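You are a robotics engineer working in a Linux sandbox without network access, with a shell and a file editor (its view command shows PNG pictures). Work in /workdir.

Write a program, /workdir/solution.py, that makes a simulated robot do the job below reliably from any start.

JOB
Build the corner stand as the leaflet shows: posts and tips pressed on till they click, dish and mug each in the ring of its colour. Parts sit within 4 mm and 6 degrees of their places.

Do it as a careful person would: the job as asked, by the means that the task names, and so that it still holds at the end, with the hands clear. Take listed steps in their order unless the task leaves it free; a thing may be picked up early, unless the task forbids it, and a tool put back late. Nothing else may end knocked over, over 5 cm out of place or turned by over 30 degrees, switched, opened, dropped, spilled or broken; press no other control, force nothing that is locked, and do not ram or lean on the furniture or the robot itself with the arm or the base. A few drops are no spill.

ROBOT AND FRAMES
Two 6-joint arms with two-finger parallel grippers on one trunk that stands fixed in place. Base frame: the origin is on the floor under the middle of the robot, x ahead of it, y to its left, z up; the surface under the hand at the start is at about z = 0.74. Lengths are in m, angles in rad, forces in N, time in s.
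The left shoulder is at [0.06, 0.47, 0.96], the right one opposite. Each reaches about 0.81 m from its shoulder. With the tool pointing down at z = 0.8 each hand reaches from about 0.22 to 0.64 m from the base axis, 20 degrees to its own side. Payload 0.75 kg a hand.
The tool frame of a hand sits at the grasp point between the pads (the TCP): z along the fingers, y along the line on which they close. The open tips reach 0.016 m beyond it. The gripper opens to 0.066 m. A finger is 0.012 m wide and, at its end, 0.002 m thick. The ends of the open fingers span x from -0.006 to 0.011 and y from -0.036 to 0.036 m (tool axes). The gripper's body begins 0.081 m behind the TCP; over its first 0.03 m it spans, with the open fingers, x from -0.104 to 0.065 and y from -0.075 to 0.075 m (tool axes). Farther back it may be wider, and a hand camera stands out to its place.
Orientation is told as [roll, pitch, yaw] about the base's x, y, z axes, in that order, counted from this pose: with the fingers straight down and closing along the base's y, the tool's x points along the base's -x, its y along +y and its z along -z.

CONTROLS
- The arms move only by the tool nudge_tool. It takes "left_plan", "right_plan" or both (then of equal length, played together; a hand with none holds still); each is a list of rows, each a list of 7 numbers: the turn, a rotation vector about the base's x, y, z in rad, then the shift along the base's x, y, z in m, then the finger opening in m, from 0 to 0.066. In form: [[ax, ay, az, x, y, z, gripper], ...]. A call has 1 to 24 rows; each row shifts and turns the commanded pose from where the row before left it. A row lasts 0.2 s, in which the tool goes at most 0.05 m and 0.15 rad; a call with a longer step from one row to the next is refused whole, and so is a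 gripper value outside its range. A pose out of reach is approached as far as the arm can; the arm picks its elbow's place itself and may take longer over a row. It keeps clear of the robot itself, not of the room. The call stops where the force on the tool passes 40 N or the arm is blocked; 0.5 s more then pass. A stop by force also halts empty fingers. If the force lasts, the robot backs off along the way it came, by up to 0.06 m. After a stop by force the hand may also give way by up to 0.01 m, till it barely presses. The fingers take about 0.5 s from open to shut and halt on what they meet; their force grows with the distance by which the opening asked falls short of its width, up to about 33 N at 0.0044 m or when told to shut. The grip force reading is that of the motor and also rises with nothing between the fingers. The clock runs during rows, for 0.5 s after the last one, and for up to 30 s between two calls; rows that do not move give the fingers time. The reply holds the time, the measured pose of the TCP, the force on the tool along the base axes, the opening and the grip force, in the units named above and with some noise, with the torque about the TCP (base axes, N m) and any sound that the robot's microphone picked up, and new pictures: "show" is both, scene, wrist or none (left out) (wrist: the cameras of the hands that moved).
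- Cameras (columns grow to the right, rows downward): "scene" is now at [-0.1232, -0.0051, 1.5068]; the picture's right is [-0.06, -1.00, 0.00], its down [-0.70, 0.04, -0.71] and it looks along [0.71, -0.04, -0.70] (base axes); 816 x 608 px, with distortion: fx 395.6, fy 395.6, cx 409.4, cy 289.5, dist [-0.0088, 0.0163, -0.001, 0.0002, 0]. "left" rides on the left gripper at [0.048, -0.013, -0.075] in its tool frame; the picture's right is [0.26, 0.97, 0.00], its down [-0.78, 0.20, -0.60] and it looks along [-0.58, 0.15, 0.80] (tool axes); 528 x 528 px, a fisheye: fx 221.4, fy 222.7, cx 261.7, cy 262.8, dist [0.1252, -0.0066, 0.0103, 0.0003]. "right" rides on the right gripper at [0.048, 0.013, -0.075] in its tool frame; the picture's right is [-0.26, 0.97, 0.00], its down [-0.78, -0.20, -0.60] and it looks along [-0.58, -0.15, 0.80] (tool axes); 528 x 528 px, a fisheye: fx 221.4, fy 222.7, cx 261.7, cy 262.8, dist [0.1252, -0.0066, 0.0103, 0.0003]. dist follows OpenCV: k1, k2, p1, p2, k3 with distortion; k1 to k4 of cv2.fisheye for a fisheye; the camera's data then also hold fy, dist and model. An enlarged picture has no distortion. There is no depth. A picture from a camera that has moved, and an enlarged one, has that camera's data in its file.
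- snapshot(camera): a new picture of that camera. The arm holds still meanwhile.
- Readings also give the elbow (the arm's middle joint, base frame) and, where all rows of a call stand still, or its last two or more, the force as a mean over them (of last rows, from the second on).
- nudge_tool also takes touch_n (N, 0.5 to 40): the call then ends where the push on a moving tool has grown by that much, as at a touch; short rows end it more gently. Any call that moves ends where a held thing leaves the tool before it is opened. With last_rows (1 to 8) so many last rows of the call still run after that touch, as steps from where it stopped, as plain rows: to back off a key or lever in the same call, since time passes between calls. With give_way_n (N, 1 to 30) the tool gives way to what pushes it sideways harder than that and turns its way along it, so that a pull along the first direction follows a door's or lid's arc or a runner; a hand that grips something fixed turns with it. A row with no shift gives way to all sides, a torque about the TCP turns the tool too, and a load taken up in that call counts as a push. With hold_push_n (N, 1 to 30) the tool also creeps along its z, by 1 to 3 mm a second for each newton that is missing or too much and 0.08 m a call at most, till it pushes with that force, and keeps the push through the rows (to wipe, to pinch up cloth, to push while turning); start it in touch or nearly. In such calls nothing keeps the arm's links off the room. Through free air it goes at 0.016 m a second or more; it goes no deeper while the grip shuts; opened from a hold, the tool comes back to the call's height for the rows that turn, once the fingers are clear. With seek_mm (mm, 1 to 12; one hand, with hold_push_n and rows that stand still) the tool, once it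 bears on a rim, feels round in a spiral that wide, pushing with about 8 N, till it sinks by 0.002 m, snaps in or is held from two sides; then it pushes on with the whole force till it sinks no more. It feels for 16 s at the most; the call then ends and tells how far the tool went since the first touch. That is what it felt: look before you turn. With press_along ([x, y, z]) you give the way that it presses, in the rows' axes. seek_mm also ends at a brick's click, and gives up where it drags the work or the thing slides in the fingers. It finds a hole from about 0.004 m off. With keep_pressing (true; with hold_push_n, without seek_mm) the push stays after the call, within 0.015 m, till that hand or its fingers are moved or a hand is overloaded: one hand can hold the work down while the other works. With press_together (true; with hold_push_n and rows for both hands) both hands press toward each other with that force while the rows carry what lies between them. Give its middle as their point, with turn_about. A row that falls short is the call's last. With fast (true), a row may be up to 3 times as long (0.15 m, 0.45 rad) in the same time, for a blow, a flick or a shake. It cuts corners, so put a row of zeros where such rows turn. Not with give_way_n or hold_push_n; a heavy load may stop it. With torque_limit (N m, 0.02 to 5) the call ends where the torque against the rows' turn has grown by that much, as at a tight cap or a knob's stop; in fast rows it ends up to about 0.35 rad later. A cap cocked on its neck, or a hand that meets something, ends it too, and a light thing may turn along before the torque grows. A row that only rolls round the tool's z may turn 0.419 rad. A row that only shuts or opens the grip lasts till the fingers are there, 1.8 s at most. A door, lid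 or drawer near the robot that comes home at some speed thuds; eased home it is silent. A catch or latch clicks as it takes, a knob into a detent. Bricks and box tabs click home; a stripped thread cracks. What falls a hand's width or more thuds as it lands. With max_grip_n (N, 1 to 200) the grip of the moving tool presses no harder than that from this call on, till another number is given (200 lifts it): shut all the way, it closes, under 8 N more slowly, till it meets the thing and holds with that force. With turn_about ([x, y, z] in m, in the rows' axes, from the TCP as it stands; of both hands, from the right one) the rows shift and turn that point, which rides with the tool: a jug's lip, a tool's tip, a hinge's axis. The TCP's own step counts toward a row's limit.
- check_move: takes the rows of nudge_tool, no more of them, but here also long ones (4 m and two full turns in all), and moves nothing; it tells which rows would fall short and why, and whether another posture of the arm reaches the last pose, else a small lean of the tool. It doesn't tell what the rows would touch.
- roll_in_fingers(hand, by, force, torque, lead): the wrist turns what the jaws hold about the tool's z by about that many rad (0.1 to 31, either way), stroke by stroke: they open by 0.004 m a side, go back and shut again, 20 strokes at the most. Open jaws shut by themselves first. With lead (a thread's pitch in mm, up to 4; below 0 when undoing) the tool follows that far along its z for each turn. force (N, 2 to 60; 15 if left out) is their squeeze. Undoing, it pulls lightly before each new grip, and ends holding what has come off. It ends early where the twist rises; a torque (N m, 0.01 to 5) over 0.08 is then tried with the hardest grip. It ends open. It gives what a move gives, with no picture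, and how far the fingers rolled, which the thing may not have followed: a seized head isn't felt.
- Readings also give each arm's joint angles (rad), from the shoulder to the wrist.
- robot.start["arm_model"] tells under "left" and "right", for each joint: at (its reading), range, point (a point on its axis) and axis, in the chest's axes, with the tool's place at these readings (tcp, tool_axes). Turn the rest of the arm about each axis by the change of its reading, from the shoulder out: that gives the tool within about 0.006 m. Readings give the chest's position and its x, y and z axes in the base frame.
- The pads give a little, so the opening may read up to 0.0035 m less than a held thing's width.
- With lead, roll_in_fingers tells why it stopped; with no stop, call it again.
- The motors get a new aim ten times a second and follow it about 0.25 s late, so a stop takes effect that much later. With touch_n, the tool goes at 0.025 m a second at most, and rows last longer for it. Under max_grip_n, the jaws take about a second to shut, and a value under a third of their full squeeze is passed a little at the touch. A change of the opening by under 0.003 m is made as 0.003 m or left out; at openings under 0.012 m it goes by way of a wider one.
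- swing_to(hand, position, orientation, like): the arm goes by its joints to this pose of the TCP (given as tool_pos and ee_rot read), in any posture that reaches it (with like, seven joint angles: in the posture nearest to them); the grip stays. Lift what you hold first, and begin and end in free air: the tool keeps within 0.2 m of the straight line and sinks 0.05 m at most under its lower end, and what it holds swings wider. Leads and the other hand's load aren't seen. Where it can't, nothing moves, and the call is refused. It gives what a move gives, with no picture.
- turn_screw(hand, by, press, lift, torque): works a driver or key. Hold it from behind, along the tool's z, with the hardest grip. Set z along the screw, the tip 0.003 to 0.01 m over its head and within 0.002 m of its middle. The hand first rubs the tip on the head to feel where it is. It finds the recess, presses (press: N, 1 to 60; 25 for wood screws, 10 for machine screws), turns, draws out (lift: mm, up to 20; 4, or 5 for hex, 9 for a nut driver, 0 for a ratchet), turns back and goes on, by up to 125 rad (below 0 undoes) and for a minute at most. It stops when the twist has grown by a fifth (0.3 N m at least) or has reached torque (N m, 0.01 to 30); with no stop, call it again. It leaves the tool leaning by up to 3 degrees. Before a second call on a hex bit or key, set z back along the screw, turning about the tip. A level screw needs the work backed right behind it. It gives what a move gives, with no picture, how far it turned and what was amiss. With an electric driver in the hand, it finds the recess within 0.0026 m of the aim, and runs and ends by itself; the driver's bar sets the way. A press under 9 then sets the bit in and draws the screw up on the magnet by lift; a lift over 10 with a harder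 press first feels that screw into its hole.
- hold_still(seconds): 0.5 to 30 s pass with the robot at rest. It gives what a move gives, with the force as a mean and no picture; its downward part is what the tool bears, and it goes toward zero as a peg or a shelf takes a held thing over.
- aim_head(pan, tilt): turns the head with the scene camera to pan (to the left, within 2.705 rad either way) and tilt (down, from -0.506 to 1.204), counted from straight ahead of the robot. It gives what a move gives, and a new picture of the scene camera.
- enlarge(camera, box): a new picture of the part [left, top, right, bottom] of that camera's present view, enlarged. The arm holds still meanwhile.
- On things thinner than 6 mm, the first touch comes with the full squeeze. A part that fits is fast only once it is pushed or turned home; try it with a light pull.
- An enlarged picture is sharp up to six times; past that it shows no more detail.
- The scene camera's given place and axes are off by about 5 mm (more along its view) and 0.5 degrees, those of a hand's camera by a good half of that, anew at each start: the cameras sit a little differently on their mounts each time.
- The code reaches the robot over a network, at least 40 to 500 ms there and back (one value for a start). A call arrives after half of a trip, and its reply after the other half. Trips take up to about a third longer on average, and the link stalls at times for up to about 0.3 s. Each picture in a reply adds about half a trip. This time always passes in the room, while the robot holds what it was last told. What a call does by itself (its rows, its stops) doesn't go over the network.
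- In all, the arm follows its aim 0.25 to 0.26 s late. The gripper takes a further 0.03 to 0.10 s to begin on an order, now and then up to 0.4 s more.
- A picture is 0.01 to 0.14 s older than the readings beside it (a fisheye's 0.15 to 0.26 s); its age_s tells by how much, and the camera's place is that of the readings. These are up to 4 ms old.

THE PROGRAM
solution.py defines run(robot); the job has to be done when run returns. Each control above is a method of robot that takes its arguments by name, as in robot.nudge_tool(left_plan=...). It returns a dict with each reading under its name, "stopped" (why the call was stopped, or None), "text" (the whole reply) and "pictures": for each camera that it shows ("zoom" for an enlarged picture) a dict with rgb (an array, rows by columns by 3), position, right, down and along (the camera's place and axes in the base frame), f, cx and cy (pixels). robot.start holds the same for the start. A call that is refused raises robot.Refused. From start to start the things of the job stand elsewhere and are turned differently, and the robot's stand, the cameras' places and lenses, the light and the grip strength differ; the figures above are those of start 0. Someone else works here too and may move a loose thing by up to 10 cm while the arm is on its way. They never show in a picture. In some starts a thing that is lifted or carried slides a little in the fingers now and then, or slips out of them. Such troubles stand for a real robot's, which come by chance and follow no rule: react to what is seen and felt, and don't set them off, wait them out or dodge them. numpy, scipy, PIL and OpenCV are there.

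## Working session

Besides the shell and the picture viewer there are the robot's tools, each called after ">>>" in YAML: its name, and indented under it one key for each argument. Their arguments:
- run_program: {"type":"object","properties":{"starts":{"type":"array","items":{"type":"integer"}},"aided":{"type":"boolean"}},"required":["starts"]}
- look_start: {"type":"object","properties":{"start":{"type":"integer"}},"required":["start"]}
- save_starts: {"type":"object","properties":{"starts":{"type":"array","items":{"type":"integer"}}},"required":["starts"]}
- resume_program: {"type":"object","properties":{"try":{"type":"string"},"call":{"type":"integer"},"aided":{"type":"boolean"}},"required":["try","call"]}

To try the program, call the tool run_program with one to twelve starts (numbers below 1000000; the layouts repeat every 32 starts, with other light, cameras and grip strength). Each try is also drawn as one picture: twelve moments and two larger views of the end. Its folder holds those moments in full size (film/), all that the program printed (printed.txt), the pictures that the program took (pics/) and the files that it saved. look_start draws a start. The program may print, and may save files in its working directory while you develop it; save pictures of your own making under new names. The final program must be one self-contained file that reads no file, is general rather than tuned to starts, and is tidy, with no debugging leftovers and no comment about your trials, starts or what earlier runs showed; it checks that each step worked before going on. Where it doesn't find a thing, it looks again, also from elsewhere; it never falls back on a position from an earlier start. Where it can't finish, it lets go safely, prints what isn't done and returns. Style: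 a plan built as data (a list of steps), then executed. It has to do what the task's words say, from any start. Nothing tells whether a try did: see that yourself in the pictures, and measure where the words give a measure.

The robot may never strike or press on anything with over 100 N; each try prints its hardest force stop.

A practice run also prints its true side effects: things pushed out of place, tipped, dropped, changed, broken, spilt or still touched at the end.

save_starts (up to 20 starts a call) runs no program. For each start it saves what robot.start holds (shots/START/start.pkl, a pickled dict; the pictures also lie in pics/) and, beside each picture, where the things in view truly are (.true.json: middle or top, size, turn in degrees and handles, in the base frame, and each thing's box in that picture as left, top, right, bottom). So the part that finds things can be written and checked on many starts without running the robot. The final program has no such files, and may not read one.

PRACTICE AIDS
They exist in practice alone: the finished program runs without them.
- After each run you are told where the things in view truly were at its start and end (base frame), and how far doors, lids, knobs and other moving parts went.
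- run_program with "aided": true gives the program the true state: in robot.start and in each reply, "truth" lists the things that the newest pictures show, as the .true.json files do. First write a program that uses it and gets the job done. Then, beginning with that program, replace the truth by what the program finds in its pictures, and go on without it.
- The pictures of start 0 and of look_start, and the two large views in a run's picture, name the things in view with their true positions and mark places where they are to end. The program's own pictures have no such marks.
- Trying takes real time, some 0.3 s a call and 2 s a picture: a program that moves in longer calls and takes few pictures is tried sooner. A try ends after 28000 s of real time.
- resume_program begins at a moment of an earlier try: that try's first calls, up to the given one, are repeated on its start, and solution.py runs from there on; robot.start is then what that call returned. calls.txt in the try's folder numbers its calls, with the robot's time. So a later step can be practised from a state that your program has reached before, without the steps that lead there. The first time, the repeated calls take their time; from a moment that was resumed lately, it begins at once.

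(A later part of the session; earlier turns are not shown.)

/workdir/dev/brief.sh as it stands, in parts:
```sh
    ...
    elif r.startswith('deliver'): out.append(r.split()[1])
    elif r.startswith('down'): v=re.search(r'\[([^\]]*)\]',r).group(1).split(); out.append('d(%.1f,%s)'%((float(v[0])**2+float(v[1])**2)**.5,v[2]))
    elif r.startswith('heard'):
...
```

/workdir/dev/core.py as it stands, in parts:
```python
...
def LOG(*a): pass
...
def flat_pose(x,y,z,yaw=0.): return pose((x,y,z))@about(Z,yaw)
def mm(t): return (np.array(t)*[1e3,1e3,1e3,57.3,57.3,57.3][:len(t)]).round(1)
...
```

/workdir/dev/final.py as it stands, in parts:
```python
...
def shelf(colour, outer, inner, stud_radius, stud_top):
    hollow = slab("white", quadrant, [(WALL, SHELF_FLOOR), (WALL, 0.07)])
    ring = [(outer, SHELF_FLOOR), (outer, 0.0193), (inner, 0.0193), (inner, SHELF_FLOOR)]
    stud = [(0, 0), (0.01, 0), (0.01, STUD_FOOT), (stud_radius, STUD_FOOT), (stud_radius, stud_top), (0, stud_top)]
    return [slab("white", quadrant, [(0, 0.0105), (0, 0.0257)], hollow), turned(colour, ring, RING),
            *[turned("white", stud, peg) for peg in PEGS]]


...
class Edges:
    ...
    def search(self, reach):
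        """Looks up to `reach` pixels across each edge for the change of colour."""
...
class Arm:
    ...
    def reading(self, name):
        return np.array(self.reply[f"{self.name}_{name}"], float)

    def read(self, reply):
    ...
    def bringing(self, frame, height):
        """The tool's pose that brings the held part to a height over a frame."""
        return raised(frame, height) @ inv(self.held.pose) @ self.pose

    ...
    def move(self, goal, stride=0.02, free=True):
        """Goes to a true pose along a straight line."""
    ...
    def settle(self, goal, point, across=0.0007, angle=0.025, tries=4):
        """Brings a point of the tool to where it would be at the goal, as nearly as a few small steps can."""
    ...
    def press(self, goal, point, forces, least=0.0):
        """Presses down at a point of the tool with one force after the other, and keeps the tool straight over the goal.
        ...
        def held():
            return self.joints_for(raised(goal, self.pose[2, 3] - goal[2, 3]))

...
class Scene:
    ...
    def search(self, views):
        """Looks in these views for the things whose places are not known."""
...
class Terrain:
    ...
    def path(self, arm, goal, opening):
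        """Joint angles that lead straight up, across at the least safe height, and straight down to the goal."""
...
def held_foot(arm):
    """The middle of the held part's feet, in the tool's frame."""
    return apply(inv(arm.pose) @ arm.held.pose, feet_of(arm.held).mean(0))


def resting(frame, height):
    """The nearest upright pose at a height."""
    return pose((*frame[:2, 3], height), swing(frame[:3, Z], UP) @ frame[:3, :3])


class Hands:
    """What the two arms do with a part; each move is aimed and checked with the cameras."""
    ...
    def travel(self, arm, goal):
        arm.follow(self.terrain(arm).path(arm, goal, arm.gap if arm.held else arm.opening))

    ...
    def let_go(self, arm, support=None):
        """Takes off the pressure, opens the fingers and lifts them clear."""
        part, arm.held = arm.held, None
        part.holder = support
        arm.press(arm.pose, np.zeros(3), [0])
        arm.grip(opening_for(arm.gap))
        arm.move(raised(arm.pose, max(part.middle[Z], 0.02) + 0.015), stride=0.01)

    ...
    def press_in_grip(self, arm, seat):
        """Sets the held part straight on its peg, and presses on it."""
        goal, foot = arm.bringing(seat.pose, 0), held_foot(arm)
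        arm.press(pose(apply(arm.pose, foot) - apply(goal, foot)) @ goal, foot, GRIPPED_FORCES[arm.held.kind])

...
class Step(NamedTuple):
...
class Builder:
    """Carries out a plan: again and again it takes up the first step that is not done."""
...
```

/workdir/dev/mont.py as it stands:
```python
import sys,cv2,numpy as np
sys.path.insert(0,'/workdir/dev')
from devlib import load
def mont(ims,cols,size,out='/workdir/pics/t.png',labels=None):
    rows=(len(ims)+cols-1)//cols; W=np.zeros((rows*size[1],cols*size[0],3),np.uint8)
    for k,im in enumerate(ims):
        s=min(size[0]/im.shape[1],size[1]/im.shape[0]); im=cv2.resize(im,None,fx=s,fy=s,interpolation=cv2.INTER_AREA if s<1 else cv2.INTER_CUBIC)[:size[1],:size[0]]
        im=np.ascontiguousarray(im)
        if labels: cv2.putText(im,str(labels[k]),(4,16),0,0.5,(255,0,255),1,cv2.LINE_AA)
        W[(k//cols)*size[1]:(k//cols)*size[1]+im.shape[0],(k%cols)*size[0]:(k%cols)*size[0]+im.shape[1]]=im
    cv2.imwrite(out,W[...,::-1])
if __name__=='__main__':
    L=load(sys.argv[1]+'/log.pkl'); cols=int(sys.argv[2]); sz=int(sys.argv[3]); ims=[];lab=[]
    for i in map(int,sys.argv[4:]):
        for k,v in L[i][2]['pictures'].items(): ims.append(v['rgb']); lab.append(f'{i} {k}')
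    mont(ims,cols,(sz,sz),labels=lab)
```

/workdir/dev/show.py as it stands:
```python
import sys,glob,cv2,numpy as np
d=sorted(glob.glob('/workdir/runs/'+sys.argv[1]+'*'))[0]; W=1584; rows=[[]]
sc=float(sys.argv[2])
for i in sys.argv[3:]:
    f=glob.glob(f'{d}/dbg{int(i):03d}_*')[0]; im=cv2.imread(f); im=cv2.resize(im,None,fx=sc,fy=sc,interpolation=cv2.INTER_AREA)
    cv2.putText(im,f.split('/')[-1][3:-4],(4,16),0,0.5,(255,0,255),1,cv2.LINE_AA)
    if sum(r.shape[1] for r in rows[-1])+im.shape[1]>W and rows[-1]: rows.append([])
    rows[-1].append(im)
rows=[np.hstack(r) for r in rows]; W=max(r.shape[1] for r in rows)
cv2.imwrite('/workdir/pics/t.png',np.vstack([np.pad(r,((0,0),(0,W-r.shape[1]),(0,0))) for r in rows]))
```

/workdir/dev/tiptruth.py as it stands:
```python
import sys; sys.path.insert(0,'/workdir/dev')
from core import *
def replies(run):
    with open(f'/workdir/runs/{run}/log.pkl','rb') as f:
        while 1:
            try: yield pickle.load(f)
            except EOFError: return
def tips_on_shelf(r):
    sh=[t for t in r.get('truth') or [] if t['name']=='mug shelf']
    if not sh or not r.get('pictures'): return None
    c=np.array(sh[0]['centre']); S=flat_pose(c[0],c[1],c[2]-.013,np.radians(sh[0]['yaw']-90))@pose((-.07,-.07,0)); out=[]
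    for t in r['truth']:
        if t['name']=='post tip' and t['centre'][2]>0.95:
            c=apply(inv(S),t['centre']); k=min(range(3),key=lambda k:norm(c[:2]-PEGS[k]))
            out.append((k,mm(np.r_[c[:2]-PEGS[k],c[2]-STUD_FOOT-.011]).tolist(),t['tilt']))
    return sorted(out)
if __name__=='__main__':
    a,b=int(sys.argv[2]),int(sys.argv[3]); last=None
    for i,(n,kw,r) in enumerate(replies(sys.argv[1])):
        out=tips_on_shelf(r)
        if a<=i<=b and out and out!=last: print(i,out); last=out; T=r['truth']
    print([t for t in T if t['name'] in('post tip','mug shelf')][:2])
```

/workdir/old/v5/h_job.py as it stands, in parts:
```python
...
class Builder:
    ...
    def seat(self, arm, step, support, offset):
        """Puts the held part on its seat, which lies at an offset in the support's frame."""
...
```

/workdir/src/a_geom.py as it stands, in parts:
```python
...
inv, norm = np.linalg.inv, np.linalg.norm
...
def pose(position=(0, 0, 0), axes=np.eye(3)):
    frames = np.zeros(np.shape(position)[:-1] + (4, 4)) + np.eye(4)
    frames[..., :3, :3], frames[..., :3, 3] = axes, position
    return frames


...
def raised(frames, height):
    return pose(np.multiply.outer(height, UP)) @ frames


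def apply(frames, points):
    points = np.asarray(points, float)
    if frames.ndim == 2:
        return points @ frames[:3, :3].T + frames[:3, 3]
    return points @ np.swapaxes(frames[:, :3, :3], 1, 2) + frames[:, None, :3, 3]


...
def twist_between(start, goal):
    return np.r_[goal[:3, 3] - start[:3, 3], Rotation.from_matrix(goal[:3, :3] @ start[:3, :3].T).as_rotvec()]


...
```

View /workdir/pics/t.png

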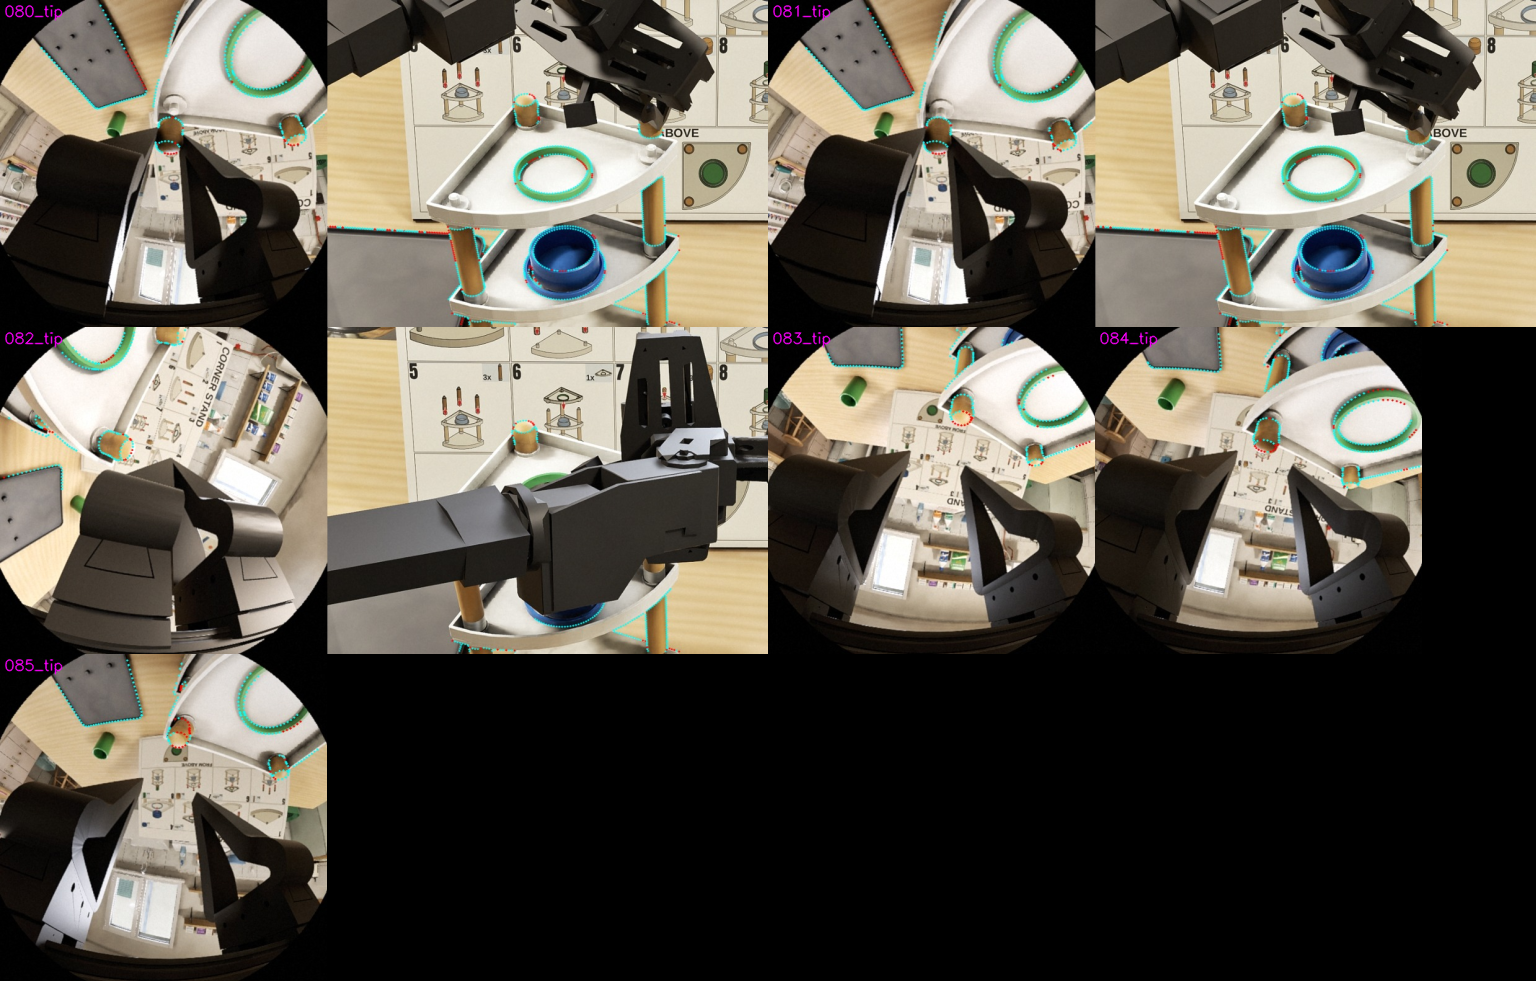

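```bash
cd /workdir && awk '$1>=620 && $1<=810' runs/032_start30/dev.log | grep -v "ways\|^.\{9\}   press [12]" | cut -c1-170; python dev/tiptruth.py 032_start30 620 810 | cut -c1-150 | grep -v "^\[{"
```

```text
620 1666   look#93 q [0.72 0.85] hand [ 0.2 -0.   0.   0.   0.   0.1]  inhand [-0.1  0.1 -0.1 -0.2 -0.3  0.2] err [ 2.8 -0.2 -0.2] tilt 0
621 1670   hover [ 0.4  0.1 15.  -0.1 -0.2 -0.3]
623 1677   press 1.5 [-0.5  0.1 -0.5  0.  -0.1 -0.2] F [ 0.9 -1.   3.6]
623 1677   down [ 0.1  0.4  6.5 -0.5 -0.3 -0.1]
624 1680   press 3 [-0.2  0.4 -0.1 -0.4 -0.1 -0.1] F [ 1.3 -1.4  4.6]
625 1683   press 5.5 [-0.3  0.4 -1.2  0.1  0.1 -0.1] F [ 1.2 -1.8  7.1]
626 1686   press 8 [-0.4  0.3 -2.3  0.1  0.1  0.1] F [-0.5 -0.7  9.3]
627 1689   press 0 [-0.1 -0.   0.  -0.  -0.  -0.1] F [-0.5 -0.7 -1.1]
629 1695  PUSH tip left cost 1.2 lean 1.18 [-0.96 -0.75  1.09  1.32  1.04 -0.26]
634 1705   look#94 q [0.72 0.49] hand [ 1.1  1.1 -1.3 -0.1 -0.1 -0.4]  part [ 0.6 -1.8 -2. ] err [ 3.5  2.8 -1.1] tilt 0
634 1705   down [  0.6  -0.3   3.   -1.1   0.4 -60.9]
639 1714   press 6 [-0.5 -0.2  0.1  0.1 -0.3 -0.2] F [ 0.  -1.8  9.8]
640 1717    heard snap
640 1717   press 8.0 [-0.8  0.1  0.6 -0.1  0.1 -0. ] F [ 0.3 -0.2  9.5]
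641 1720   press 12.0 [-0.7  0.2 -0.6 -0.2 -0.2 -0. ] F [ 0.5  0.7 15.4]
642 1723   press 16.0 [-0.5 -0.1 -0.9  0.  -0.1 -0.1] F [ 1.8 -0.4 17. ]
643 1727   press 20.0 [-0.3 -0.  -1.   0.3 -0.1 -0.3] F [ 1.1  0.1 23.8]
644 1730   press 24.0 [-0.3  0.1 -1.1  0.  -0.  -0.2] F [ 1.  -0.4 25.6]
645 1734   press 28.0 [-0.3  0.3 -1.  -0.1 -0.1 -0.1] F [ 1.  -1.  29.3]
646 1737   press 32.0 [-0.3  0.4 -1.1  0.1  0.1 -0.1] F [ 1.4  1.5 33.3]
647 1740   press 0 [-0.1 -0.1  0.5 -0.1 -0.1  0.1] F [ 2.1 -2.9  0. ]
651 1747   look#95 q [0.74 0.46] hand [ 0.  -0.1 -0.2 -0.1  0.  -0. ]  part [ 3.3 -1.2 -3.9] err [ 6.8  0.3 -3.9] tilt 0
651 1747   down [ 3.6 -0.9 -3.9  0.9  3.6  0.2]
656 1757   press 6 [ 0.5 -0.7  3.3  0.7 -0.6 -0.4] F [ 1.7 -1.8 11. ]
657 1760   press 8.0 [ 3.  -1.9 -0.5  0.2 -0.7 -0.4] F [ 7.2 -7.6 11.7]
658 1763   press 12.0 [-0.6 -3.  -0.5  0.2 -0.2 -0.7] F [ 7.9 -6.3 14.5]
659 1767   press 16.0 [-1.5 -3.4 -0.3 -0.  -0.1 -0.7] F [ 9.4 -9.2 16.7]
660 1770   press 20.0 [-1.9 -3.5 -0.3 -0.4 -0.2 -0.6] F [ 10.2 -11.2  22.2]
661 1773   press 24.0 [-2.5 -3.2 -0.3  0.   0.  -0.6] F [ 8.1 -8.8 23.9]
662 1776   press 28.0 [-2.6 -3.1 -0.3  0.1  0.1 -0.6] F [ 8.1 -8.8 30. ]
663 1779   press 32.0 [-2.4 -3.  -0.4 -0.2  0.1 -0.5] F [ 10.8 -12.1  36.1]
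664 1783   press 0 [ 0.6 -0.1  0.6 -0.1 -0.2  0. ] F [ 0.6 -1.9 -0.5]
668 1788   look#96 q [0.74 0.51] hand [-0.3 -0.5 -0.4 -0.  -0.   0.1]  part [ 1.7  0.3 -2. ] err [ 4.9 -0.4 -3. ] tilt 3
668 1788   down [ 1.7 -0.6 -2.  -2.   0.4  2.1]
668 1789 ROUTE tip on the x left cost 2.3 lean 0.70 w20 [ 0.356 -0.05   0.745] [-1.27 -0.34  0.82  0.82  1.   -1.74]
672 1799   look#97 q [0.75 0.76] hand [-0.7 -0.6 -1.1  0.2 -0.3  0.1]  part [-1.6  1.8 -0. ] err [ 0.6 -0.8 -0. ] tilt 0
675 1804   look#98 q [0.49 0.77] hand [ 1.3 -0.6  0.6 -0.1  0.   0.1]  part [ 0.3 -0.1 -0. ] err [ 2.3 -1.2 -0. ] tilt 0
679 1809   grasp miss [ 1.  -0.   1.6  0.  -0.3  0.3]
681 1813  deliver seat [0.432 0.223 0.964] gap 17.7 [-0.41 -1.32  1.72 -0.68  0.76  1.08]
686 1828   look#99 q [0.83 0.82] hand [ 0.1  0.7 -0.7  0.   0.2 -0.1]  inhand [-1.2 -0.1  2.9  0.6 -0.2  0.6] err [ 0.3 -0.2  0.8] tilt 2
690 1842   look#100 q [0.86 0.78] hand [ 0.2  0.3  0.4 -0.   0.2 -0. ]  inhand [-0.2  0.1 -0.  -0.  -0.5 -0. ] err [ 0.7 -0.8  0.2] tilt 1
694 1860   look#101 q [0.87 0.76] hand [ 0.2  0.2 -0.1  0.1  0.1 -0. ]  inhand [-0.  -0.   0.1  0.  -0.  -0. ] err [ 0.2 -0.5  0.9] tilt 0
698 1878   hover [ 0.4  0.1 13.6 -0.2 -0.2  0.1]
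700 1885   press 1.5 [-0.1 -0.  -0.3 -0.1 -0.1 -0.1] F [0.8 0.5 6.4]
700 1885   down [ 0.5 -0.3  7.5 -0.5 -0.8  0.1]
701 1889   press 3 [-0.8  1.  -0.6 -0.3 -0.2  0.4] F [ 0.1 -0.5  6.3]
702 1893   press 5.5 [-0.5  0.1 -0.8 -0.1  0.1  0.3] F [-0.6  0.1  8.3]
703 1896   press 8 [-0.6  0.1 -1.   0.1 -0.2 -0.1] F [ 0.3 -0.7 11.2]
704 1900   press 0 [-0.   0.4  0.1 -0.   0.3  0.1] F [ 0.7 -0.6  1.1]
706 1905  PUSH tip left cost 0.8 lean 1.18 [-0.23 -0.77  1.12 -1.04  1.78  0.4 ]
710 1913   look#102 q [0.89 0.81] hand [ 1.4  0.5 -1.1 -0.2  0.4  0.3]  part [-0.2 -0.4  4.1] err [ 0.9 -0.7  0.1] tilt 3
710 1913   down [  0.1   0.    9.1  -2.4   1.  119.4]
710 1913 PRINT Trouble: the tip is not on its peg
719 1927 ROUTE tip on the x left cost 0.3 lean 0.04 w20 [0.435 0.224 0.973] [-0.6  -1.03  1.12  0.01  1.46 -0.09]
722 1936   look#103 q [0.85 0.65] hand [ 0.5  1.3  1.4  0.2  0.1 -0. ]  part [-1.3  0.1 -0. ] err [ 0.9 -0.3  0.1] tilt 3
725 1942   look#104 q [0.85 0.77] hand [ 0.7  0.9  0.6 -0.   0.1  0. ]  part [ 0.5 -0.1 -0. ] err [ 0.7 -0.6  0.1] tilt 3
727 1945   grasp miss [ 0.6  0.2  0.6 -0.  -0.2 -0.1]
729 1952  deliver seat [0.435 0.224 0.964] gap 17.7 [-0.61 -1.    1.11  0.02  1.46 -0.58]
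733 1968   look#105 q [0.88 0.76] hand [ 1.3  0.2 -0.5  0.1  0.3  0.1]  inhand [ 0.3 -1.  -0.9  4.2 -0.6 -1.5] err [ 1.  -0.4  0.8] tilt 4
737 1988   look#106 q [0.85 0.77] hand [-0.   0.3 -0.2  0.1  0.1 -0.1]  inhand [-0.   0.   0.2  0.2 -0.   0. ] err [ 0.6 -0.8  0.5] tilt 1
741 2005   look#107 q [0.85 0.81] hand [ 0.2  0.2  0.  -0.1  0.  -0. ]  inhand [-0.1  0.   0.2 -0.1  0.1  0. ] err [ 0.6 -0.6  0.3] tilt 1
743 2017   hover [ 0.3  0.5 12.6  0.4  0.1 -0.2]
745 2025   press 1.5 [-0.  -0.1  0.  -0.  -0.1  0. ] F [ 0.9 -1.1  9.6]
745 2025   down [ 0.7 -0.1  6.8  0.3 -0.3 -0.4]
746 2028   press 3 [-0.2 -0.1  0.   0.2 -0.3 -0.4] F [ 0.5 -0.5 10.7]
747 2031   press 5.5 [-0.2  0.1 -0.1 -0.1 -0.1 -0.1] F [ 1.  -0.5 10.5]
748 2034   press 8 [-0.1  0.1 -0.2 -0.1 -0.   0. ] F [-1.6  1.4 10.7]
749 2037   press 0 [-0.1 -0.  -0.  -0.  -0.  -0.1] F [-0.2 -0.6  1.1]
751 2041  PUSH tip left cost 0.8 lean 1.18 [-1.   -0.79  1.17  1.08  1.74 -0.58]
755 2050   look#108 q [0.79 0.43] hand [-0.2  0.5  0.2  0.   0.3  0.1]  part [-0.6 -4.  -6.6] err [ 5.   1.1 -4.6] tilt 41
755 2050   down [  0.1  -4.   -1.6   1.   -1.6 149.8]
755 2050 PRINT Trouble: the tip is not on its peg
765 2067 ROUTE tip on the x left cost 1.2 lean 0.02 w20 [0.433 0.219 0.962] [-0.63 -0.98  1.08  0.03  1.5   0.97]
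768 2075   look#109 q [0.83 0.46] hand [ 0.8  0.4  0.1 -0.1  0.1  0.2]  part [-4.7 -3.  -0. ] err [-0.8 -2.2 -4.6] tilt 41
771 2080   look#110 q [0.81 0.54] hand [ 0.6  0.4 -0.3 -0.2  0.1  0. ]  part [ 0.4 -0.1 -0. ] err [-0.8 -2.3 -4.6] tilt 41
776 2095   grasp miss [-0.8 -0.3  2.3 -0.3 -0.3 -0.2]
778 2104  deliver seat [0.434 0.223 0.964] gap 17.7 [-0.61 -0.99  1.08  0.02  1.49 -0.07]
782 2118   look#111 q [0.89 0.45] hand [ 0.3  0.3  1.4 -0.   0.1  0.3]  inhand [ 6.1  0.1 -6.7 -1.5 13.3 -1. ] err [-2.5  1.9  3.2] tilt 37
786 2131   look#112 q [0.85 0.77] hand [ 0.2  0.2 -0.1 -0.  -0.   0.1]  inhand [ 1.5  0.1  0.3 -1.3 17.2  0.1] err [-0.7  0.8  0.5] tilt 24
790 2149   look#113 q [0.88 0.87] hand [ 0.3  0.6 -0.6 -0.   0.1  0.1]  inhand [ 1.1 -0.3 -0.6  2.2  6.7 -1.6] err [-0.8  0.4  0.8] tilt 8
795 2172   hover [-0.3  0.6 14.8  2.9  4.  -0.1]
797 2179   press 1.5 [-0.1 -0.1 -0.5 -0.1 -0.1  0. ] F [-0.3  0.3  7.5]
797 2179   down [ 0.2 -1.4  7.2  2.5  3.6  0.1]
798 2183   press 3 [ 0.6 -0.6 -0.4  0.2  0.1 -0.2] F [ 1.  -0.3  8.7]
799 2187   press 5.5 [ 0.1 -0.3 -0.4 -0.2 -0.2 -0.1] F [ 0.8 -1.   9.5]
800 2191   press 8 [-0.2 -0.1 -0.4 -0.2 -0.  -0.1] F [ 1.8 -0.3 11.6]
801 2195   press 0 [-0.2 -0.3  0.1 -0.2  0.1 -0.3] F [ 0.9 -0.4  0.8]
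803 2203  PUSH tip left cost 1.1 lean 1.18 [-0.2  -1.04  1.59 -1.26  1.31  0.41]
807 2211   look#114 q [ 0.78 -0.03] hand [ 0.6 -0.1 -1.7 -0.2  0.2  0.5]  part [ 0.3 -1.7 -3.4] err [-40.2  11.    3.6] tilt 153
807 2211 PRINT Trouble: the left camera does not show the tip where expected
620 [(0, [0.6, -0.1, 0.0], 0), (1, [1.2, -0.9, 19.0], 0)]
633 [(0, [0.6, -0.1, 0.0], 0), (1, [-0.9, -0.2, 4.0], 0)]
650 [(0, [-0.4, 0.9, 0.0], 0), (1, [0.1, -0.2, 0.0], 0)]
667 [(0, [-0.4, -0.2, 0.0], 0), (1, [0.2, -1.0, 1.0], 3)]
685 [(0, [-0.4, -0.2, 0.0], 0), (1, [0.2, -1.0, 1.0], 3), (2, [-5.9, 4.7, 54.0], 2)]
686 [(0, [-0.4, -0.2, 0.0], 0), (1, [0.2, -1.0, 1.0], 3), (2, [-5.9, 4.7, 53.0], 2)]
689 [(0, [-0.4, -0.2, 0.0], 0), (1, [0.2, -1.0, 1.0], 3), (2, [0.6, 0.4, 19.0], 1)]
693 [(0, [-0.4, -0.2, 0.0], 0), (1, [0.2, -1.0, 1.0], 3), (2, [-0.3, -0.7, 14.0], 0)]
694 [(0, [-0.4, -0.2, 0.0], 0), (1, [0.2, -1.0, 1.0], 3), (2, [-0.3, -0.7, 13.0], 0)]
709 [(0, [-0.4, -0.2, 0.0], 0), (1, [0.2, -1.0, 1.0], 2), (2, [-0.3, -0.7, 9.0], 3)]
732 [(0, [-0.4, -0.2, 0.0], 0), (1, [0.2, -1.0, 1.0], 2), (2, [-2.3, -1.0, 43.0], 4)]
736 [(0, [-0.4, -0.2, 0.0], 0), (1, [0.2, -1.0, 1.0], 2), (2, [-1.4, 0.1, 23.0], 1)]
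740 [(0, [-0.4, -0.2, 0.0], 0), (1, [0.2, -1.0, 1.0], 2), (2, [-1.4, 0.1, 16.0], 1)]
754 [(0, [-0.4, -0.2, 0.0], 0), (1, [0.2, -1.0, 1.0], 2), (2, [3.1, 5.6, 3.0], 41)]
781 [(0, [-0.5, 0.8, 0.0], 0), (1, [1.1, 0.1, 1.0], 2), (2, [-1.4, 0.1, 45.0], 37)]
785 [(0, [-0.5, 0.8, 0.0], 0), (1, [1.1, 0.1, 1.0], 2), (2, [-2.4, 0.0, 21.0], 24)]
789 [(0, [-0.5, 0.8, 0.0], 0), (1, [1.1, 0.1, 1.0], 2), (2, [-0.4, 0.2, 15.0], 8)]
806 [(0, [0.6, -0.1, 0.0], 0), (1, [0.1, -0.0, 1.0], 1), (2, [-42.4, 7.9, -2.0], 153)]
```

```bash
cd /workdir && python dev/show.py 032_start30 0.55 95 96 101 102 107 108 113 114
```

```text
(no output)
```

View /workdir/pics/t.png

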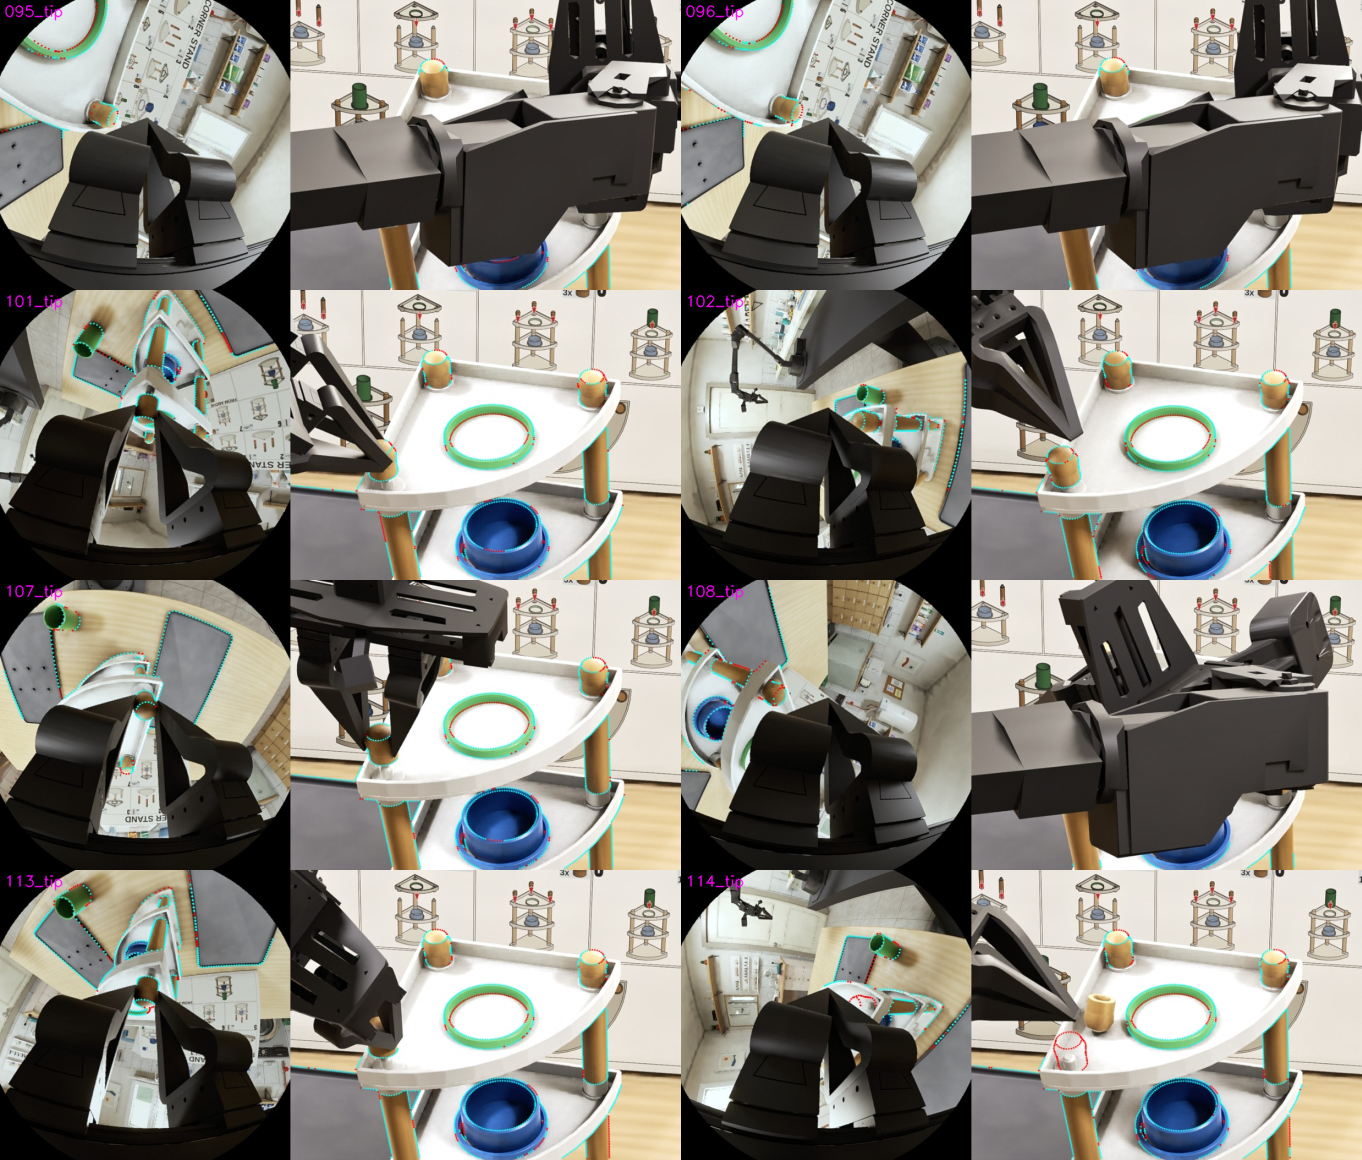

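```bash
cd /workdir && cat dev/tiptruth.py && cat > dev/t27.py <<'E'
import sys,re; sys.path.insert(0,'/workdir/dev')
from tiptruth import *
num=lambda s:[float(x) for x in re.search(r'\[([^\]]*)\]',s).group(1).split()]
for d in sorted(g for a in sys.argv[1:] for g in glob.glob('/workdir/runs/'+a+'*')):
    run=d.split('/')[-1]; L=open(d+'/dev.log').read().split('\n'); R=list(replies(run)); kind=None
    for i,l in enumerate(L):
        if 'ROUTE' in l: kind=l.split()[3]; lean=l.split('lean')[1].split()[0]
        if kind=='tip' and ' hover ' in l:
            n=int(l.split()[0]); out='%s %d l%s hov %s'%(run[4:],n,lean,num(l)[:2]); z0=None
            for m in L[i+1:i+12]:
                if ' down ' in m: z0=num(m)[2]; out+=' down %s'%num(m)[:3]
                elif 'snap' in m: out+=' S'
                elif ' press ' in m:
                    F=num(m.split('F')[1])[2]; f=float(m.split()[3])
                    if f==0: last=int(m.split()[0]); break
                    out+=' | %.1f F%.0f'%(num(m)[2]+(z0 or 0),F)
                elif 'look' in m: break
            before=next((t for k in range(n,0,-1) if (t:=tips_on_shelf(R[k][2]))),[]); k0=max(before,key=lambda t:t[1][2])[0] if before else None
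            after=next((t for k in range(last,len(R)) if (t:=tips_on_shelf(R[k][2]))),[])
            print(out,'=>',[(t[1],t[2]) for t in after if t[0]==k0])
E
python dev/t27.py 032_
```

```text
import sys; sys.path.insert(0,'/workdir/dev')
from core import *
def replies(run):
    with open(f'/workdir/runs/{run}/log.pkl','rb') as f:
        while 1:
            try: yield pickle.load(f)
            except EOFError: return
def tips_on_shelf(r):
    sh=[t for t in r.get('truth') or [] if t['name']=='mug shelf']
    if not sh or not r.get('pictures'): return None
    c=np.array(sh[0]['centre']); S=flat_pose(c[0],c[1],c[2]-.013,np.radians(sh[0]['yaw']-90))@pose((-.07,-.07,0)); out=[]
    for t in r['truth']:
        if t['name']=='post tip' and t['centre'][2]>0.95:
            c=apply(inv(S),t['centre']); k=min(range(3),key=lambda k:norm(c[:2]-PEGS[k]))
            out.append((k,mm(np.r_[c[:2]-PEGS[k],c[2]-STUD_FOOT-.011]).tolist(),t['tilt']))
    return sorted(out)
if __name__=='__main__':
    a,b=int(sys.argv[2]),int(sys.argv[3]); last=None
    for i,(n,kw,r) in enumerate(replies(sys.argv[1])):
        out=tips_on_shelf(r)
        if a<=i<=b and out and out!=last: print(i,out); last=out; T=r['truth']
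    print([t for t in T if t['name'] in('post tip','mug shelf')][:2])
start13 439 l0.90 hov [-1.8, -1.1] | -0.7 F6 down [-0.6, -0.4, 6.7] | 6.0 F10 | 5.9 F11 | 5.3 F10 => [([0.9, 0.2, 6.0], 4)]
start13 497 l0.60 hov [0.0, 0.6] | -0.5 F5 down [-0.0, 1.5, 6.3] | 5.9 F5 | 5.3 F8 | 4.8 F10 => [([0.6, -1.5, 5.0], 4)]
start13 617 l0.00 hov [0.6, -0.5] | -1.4 F1 down [-0.1, 0.3, 6.4] | 6.3 F2 | 5.8 F4 | 4.7 F7 => [([0.1, 0.9, 5.0], 1)]
start2 496 l0.80 hov [0.3, -0.3] | -0.7 F5 down [0.4, 0.1, 7.5] | 7.1 F4 | 7.0 F8 | 5.8 F9 => [([0.8, -1.0, 5.0], 2)]
start2 554 l0.60 hov [-0.3, -0.1] | -1.1 F4 down [1.1, 0.8, 7.7] | 7.1 F4 | 6.6 F7 | 5.4 F8 => [([-0.8, -1.2, 5.0], 6)]
start2 635 l0.67 hov [0.4, -0.0] | -2.0 F2 down [-0.6, -0.4, 7.0] | 5.3 F5 | 4.8 F6 | 4.5 F9 => [([0.5, 1.5, 5.0], 10)]
start20 502 l0.50 hov [-0.2, -0.6] | -0.4 F3 down [-0.2, -0.7, 6.3] | 6.5 F3 | 6.3 F4 | 4.7 F8 => [([-0.4, -0.2, 5.0], 0)]
start20 559 l0.50 hov [0.1, -0.3] | -1.6 F7 down [0.1, 0.3, 6.4] | 6.3 F3 | 6.2 F6 | 5.6 F9 => [([2.0, -0.6, 6.0], 6)]
start22 436 l0.30 hov [0.2, 0.3] | -1.2 F6 down [0.1, 0.8, 4.9] | 4.9 F7 | 4.0 F9 | 3.0 F12 => [([-0.2, -0.4, 3.0], 2)]
start22 494 l0.70 hov [0.6, -0.4] | -0.2 F6 down [-0.1, -1.1, 7.1] | 6.7 F9 | 6.1 F10 | 5.1 F12 => [([0.4, 0.6, 5.0], 3)]
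start22 602 l0.47 hov [-0.4, -0.0] | -0.4 F3 down [0.9, 0.1, 7.8] | 7.7 F8 | 6.8 F10 | 6.8 F10 => [([-1.0, 0.2, 6.0], 3)]
start23 485 l0.40 hov [0.0, 0.5] | -0.8 F8 down [0.7, 0.2, 6.2] | 6.1 F3 | 5.6 F6 | 5.1 F9 => [([0.8, -1.0, 5.0], 3)]
start23 541 l0.80 hov [0.1, 0.4] | -0.4 F4 down [0.3, 0.4, 6.9] | 6.6 F6 | 5.9 F8 | 5.1 F10 => [([-0.7, -2.2, 5.0], 4)]
start23 607 l0.80 hov [0.1, -0.5] | 0.0 F4 down [-0.2, 2.8, 8.9] => []
start23 618 l0.80 hov [-0.6, 0.0] | -1.5 F2 down [-0.7, -0.6, 7.2] | 7.0 F5 | 6.9 F6 | 6.5 F10 => [([-0.5, 0.4, 8.0], 1)]
start30 566 l0.50 hov [0.5, -0.1] | -0.8 F4 down [0.7, -0.1, 7.4] | 6.7 F5 | 5.3 F9 | 4.6 F10 => [([-0.5, 0.8, 5.0], 5)]
start30 621 l0.80 hov [0.4, 0.1] | -0.5 F4 down [0.1, 0.4, 6.5] | 6.4 F5 | 5.3 F7 | 4.2 F9 => [([-0.9, -0.2, 4.0], 0)]
start30 698 l0.70 hov [0.4, 0.1] | -0.3 F6 down [0.5, -0.3, 7.5] | 6.9 F6 | 6.7 F8 | 6.5 F11 => [([-0.3, -0.7, 9.0], 3)]
start30 743 l0.04 hov [0.3, 0.5] | 0.0 F10 down [0.7, -0.1, 6.8] | 6.8 F11 | 6.7 F10 | 6.6 F11 => [([3.1, 5.6, 3.0], 41)]
start30 795 l0.02 hov [-0.3, 0.6] | -0.5 F8 down [0.2, -1.4, 7.2] | 6.8 F9 | 6.8 F10 | 6.8 F12 => [([-42.4, 7.9, -2.0], 153)]
start31 487 l0.50 hov [0.6, 0.0] | -0.6 F6 down [1.7, -0.6, 6.1] | 5.7 F4 | 4.5 F6 | 3.7 F9 => [([-0.4, -0.5, 3.0], 3)]
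start31 549 l0.60 hov [-0.8, -1.1] | -1.2 F3 down [-1.3, -1.3, 7.2] | 5.8 F9 | 5.3 F10 | 4.9 F10 => [([0.6, 0.1, 4.0], 3)]
start31 666 l0.67 hov [-0.3, -0.4] | -0.2 F5 down [0.3, 0.3, 6.1] | 5.2 F7 S | 0.8 F6 => [([-0.5, 0.3, 1.0], 1)]
start9 473 l0.30 hov [0.4, -0.1] | 0.0 F4 down [1.2, 0.4, 6.9] | 6.9 F0 | 6.8 F4 | 5.4 F7 => [([0.4, -0.2, 5.0], 2)]
start9 533 l0.80 hov [-0.2, -0.0] | -1.3 F6 down [0.6, 0.5, 6.5] | 6.3 F4 | 6.2 F6 | 5.8 F10 => [([0.1, 0.1, 6.0], 2)]
start9 629 l1.00 hov [-0.4, -0.4] | -0.5 F2 down [0.7, 0.7, 7.7] | 7.0 F6 | 6.0 F10 | 5.7 F12 => [([-1.0, -1.3, 9.0], 7)]
```

```bash
cd /workdir
cp dev/patch.py old/patch_flat.py; cat > dev/patch.py <<'E'
def leaflet_plan():
    return [Step("tip", "mug shelf", (*peg, STUD_FOOT), depth=0.009, tight=0.005) for peg in PEGS]
Builder.early_route=lambda self:None
def _truth(arm,seat,tag):
    r=arm.robot.snapshot(camera=arm.name); T=r['truth']
    sh=[t for t in T if t['name']=='mug shelf']; tips=[t for t in T if t['name']=='post tip']
    if not sh or not tips: return LOG('  T',tag,'none')
    c=np.array(sh[0]['centre']); S=flat_pose(c[0],c[1],c[2]-.013,np.radians(sh[0]['yaw']-90))@pose((-.07,-.07,0)); peg=apply(S,seat.offset[:3,3])
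    t=min(tips,key=lambda t:norm(np.array(t['centre'])-peg)); d=mm(np.array(t['centre'])-peg-(0,0,.011))
    LOG('  T',tag,'true',d,t['tilt'],'shelf',c[2],sh[0]['tilt'],'est',mm(twist_between(seat.pose,arm.held.pose)[:5]) if arm.held else '','F',arm.reading('ft_force'))
    return d
_fit_on=Hands.fit_on; _n=[0]
def fit_on(self,arm,seat):
    part=arm.held; arm.clicked=False; _n[0]+=1
    def look():
        try: self.scene.look(arm,part,seat.support)
        except Trouble as t: LOG('   trouble',t)
    self.travel(arm, arm.bringing(seat.pose, seat.depth + 0.035)); look()
    for k,r in enumerate((0.0028,0.002,0.0013,0.0007)):
        a=2.4*k+1.3*_n[0]; fumble=pose((r*np.cos(a),r*np.sin(a),0))
        for height in (0.014, 0.007):
            arm.move(arm.bringing(seat.pose, seat.depth + height), stride=0.01); _truth(arm,seat,'up') if height>0.01 else None; look()
        goal, foot = fumble @ arm.bringing(seat.pose, seat.tight), held_foot(arm)
        arm.settle(raised(goal, seat.depth - seat.tight + 0.004), foot, tries=5)
        LOG('OFFSET',mm(fumble[:3,3]),'lean %.2f'%np.arccos(-arm.pose[2,2]),'toolx',arm.pose[:2,0].round(1))
        arm.move(pose(apply(goal, foot) - apply(arm.pose, foot)) @ arm.pose, stride=0.005, free=False)
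        arm.press(arm.pose, foot, [1.5]); _truth(arm,seat,'1.5'); look(); LOG('   seen',mm(twist_between(seat.pose,part.pose)[:5]))
        self.press_in_grip(arm,seat); d=_truth(arm,seat,'8'); look(); LOG('   seen',mm(twist_between(seat.pose,part.pose)[:5]))
        if arm.clicked or (k>1 and d is not None and d[2]<6.5): break
        arm.press(arm.pose,foot,[0])
    part.pose = seat.pose if arm.clicked else resting(part.pose, seat.pose[2, 3] + seat.tight)
    part.fast=arm.clicked; part.home=True; self.let_go(arm, seat.support); _truth(arm,seat,'free')
Hands.fit_on=fit_on
E
echo '{"dump":1,"patch":1}' > dev/cfg.json; python - <<'E'
import sys; sys.path.insert(0,'/workdir/dev')
import core
exec(open('/workdir/dev/patch.py').read(),core.__dict__); print('ok')
E
```

```text
ok
```

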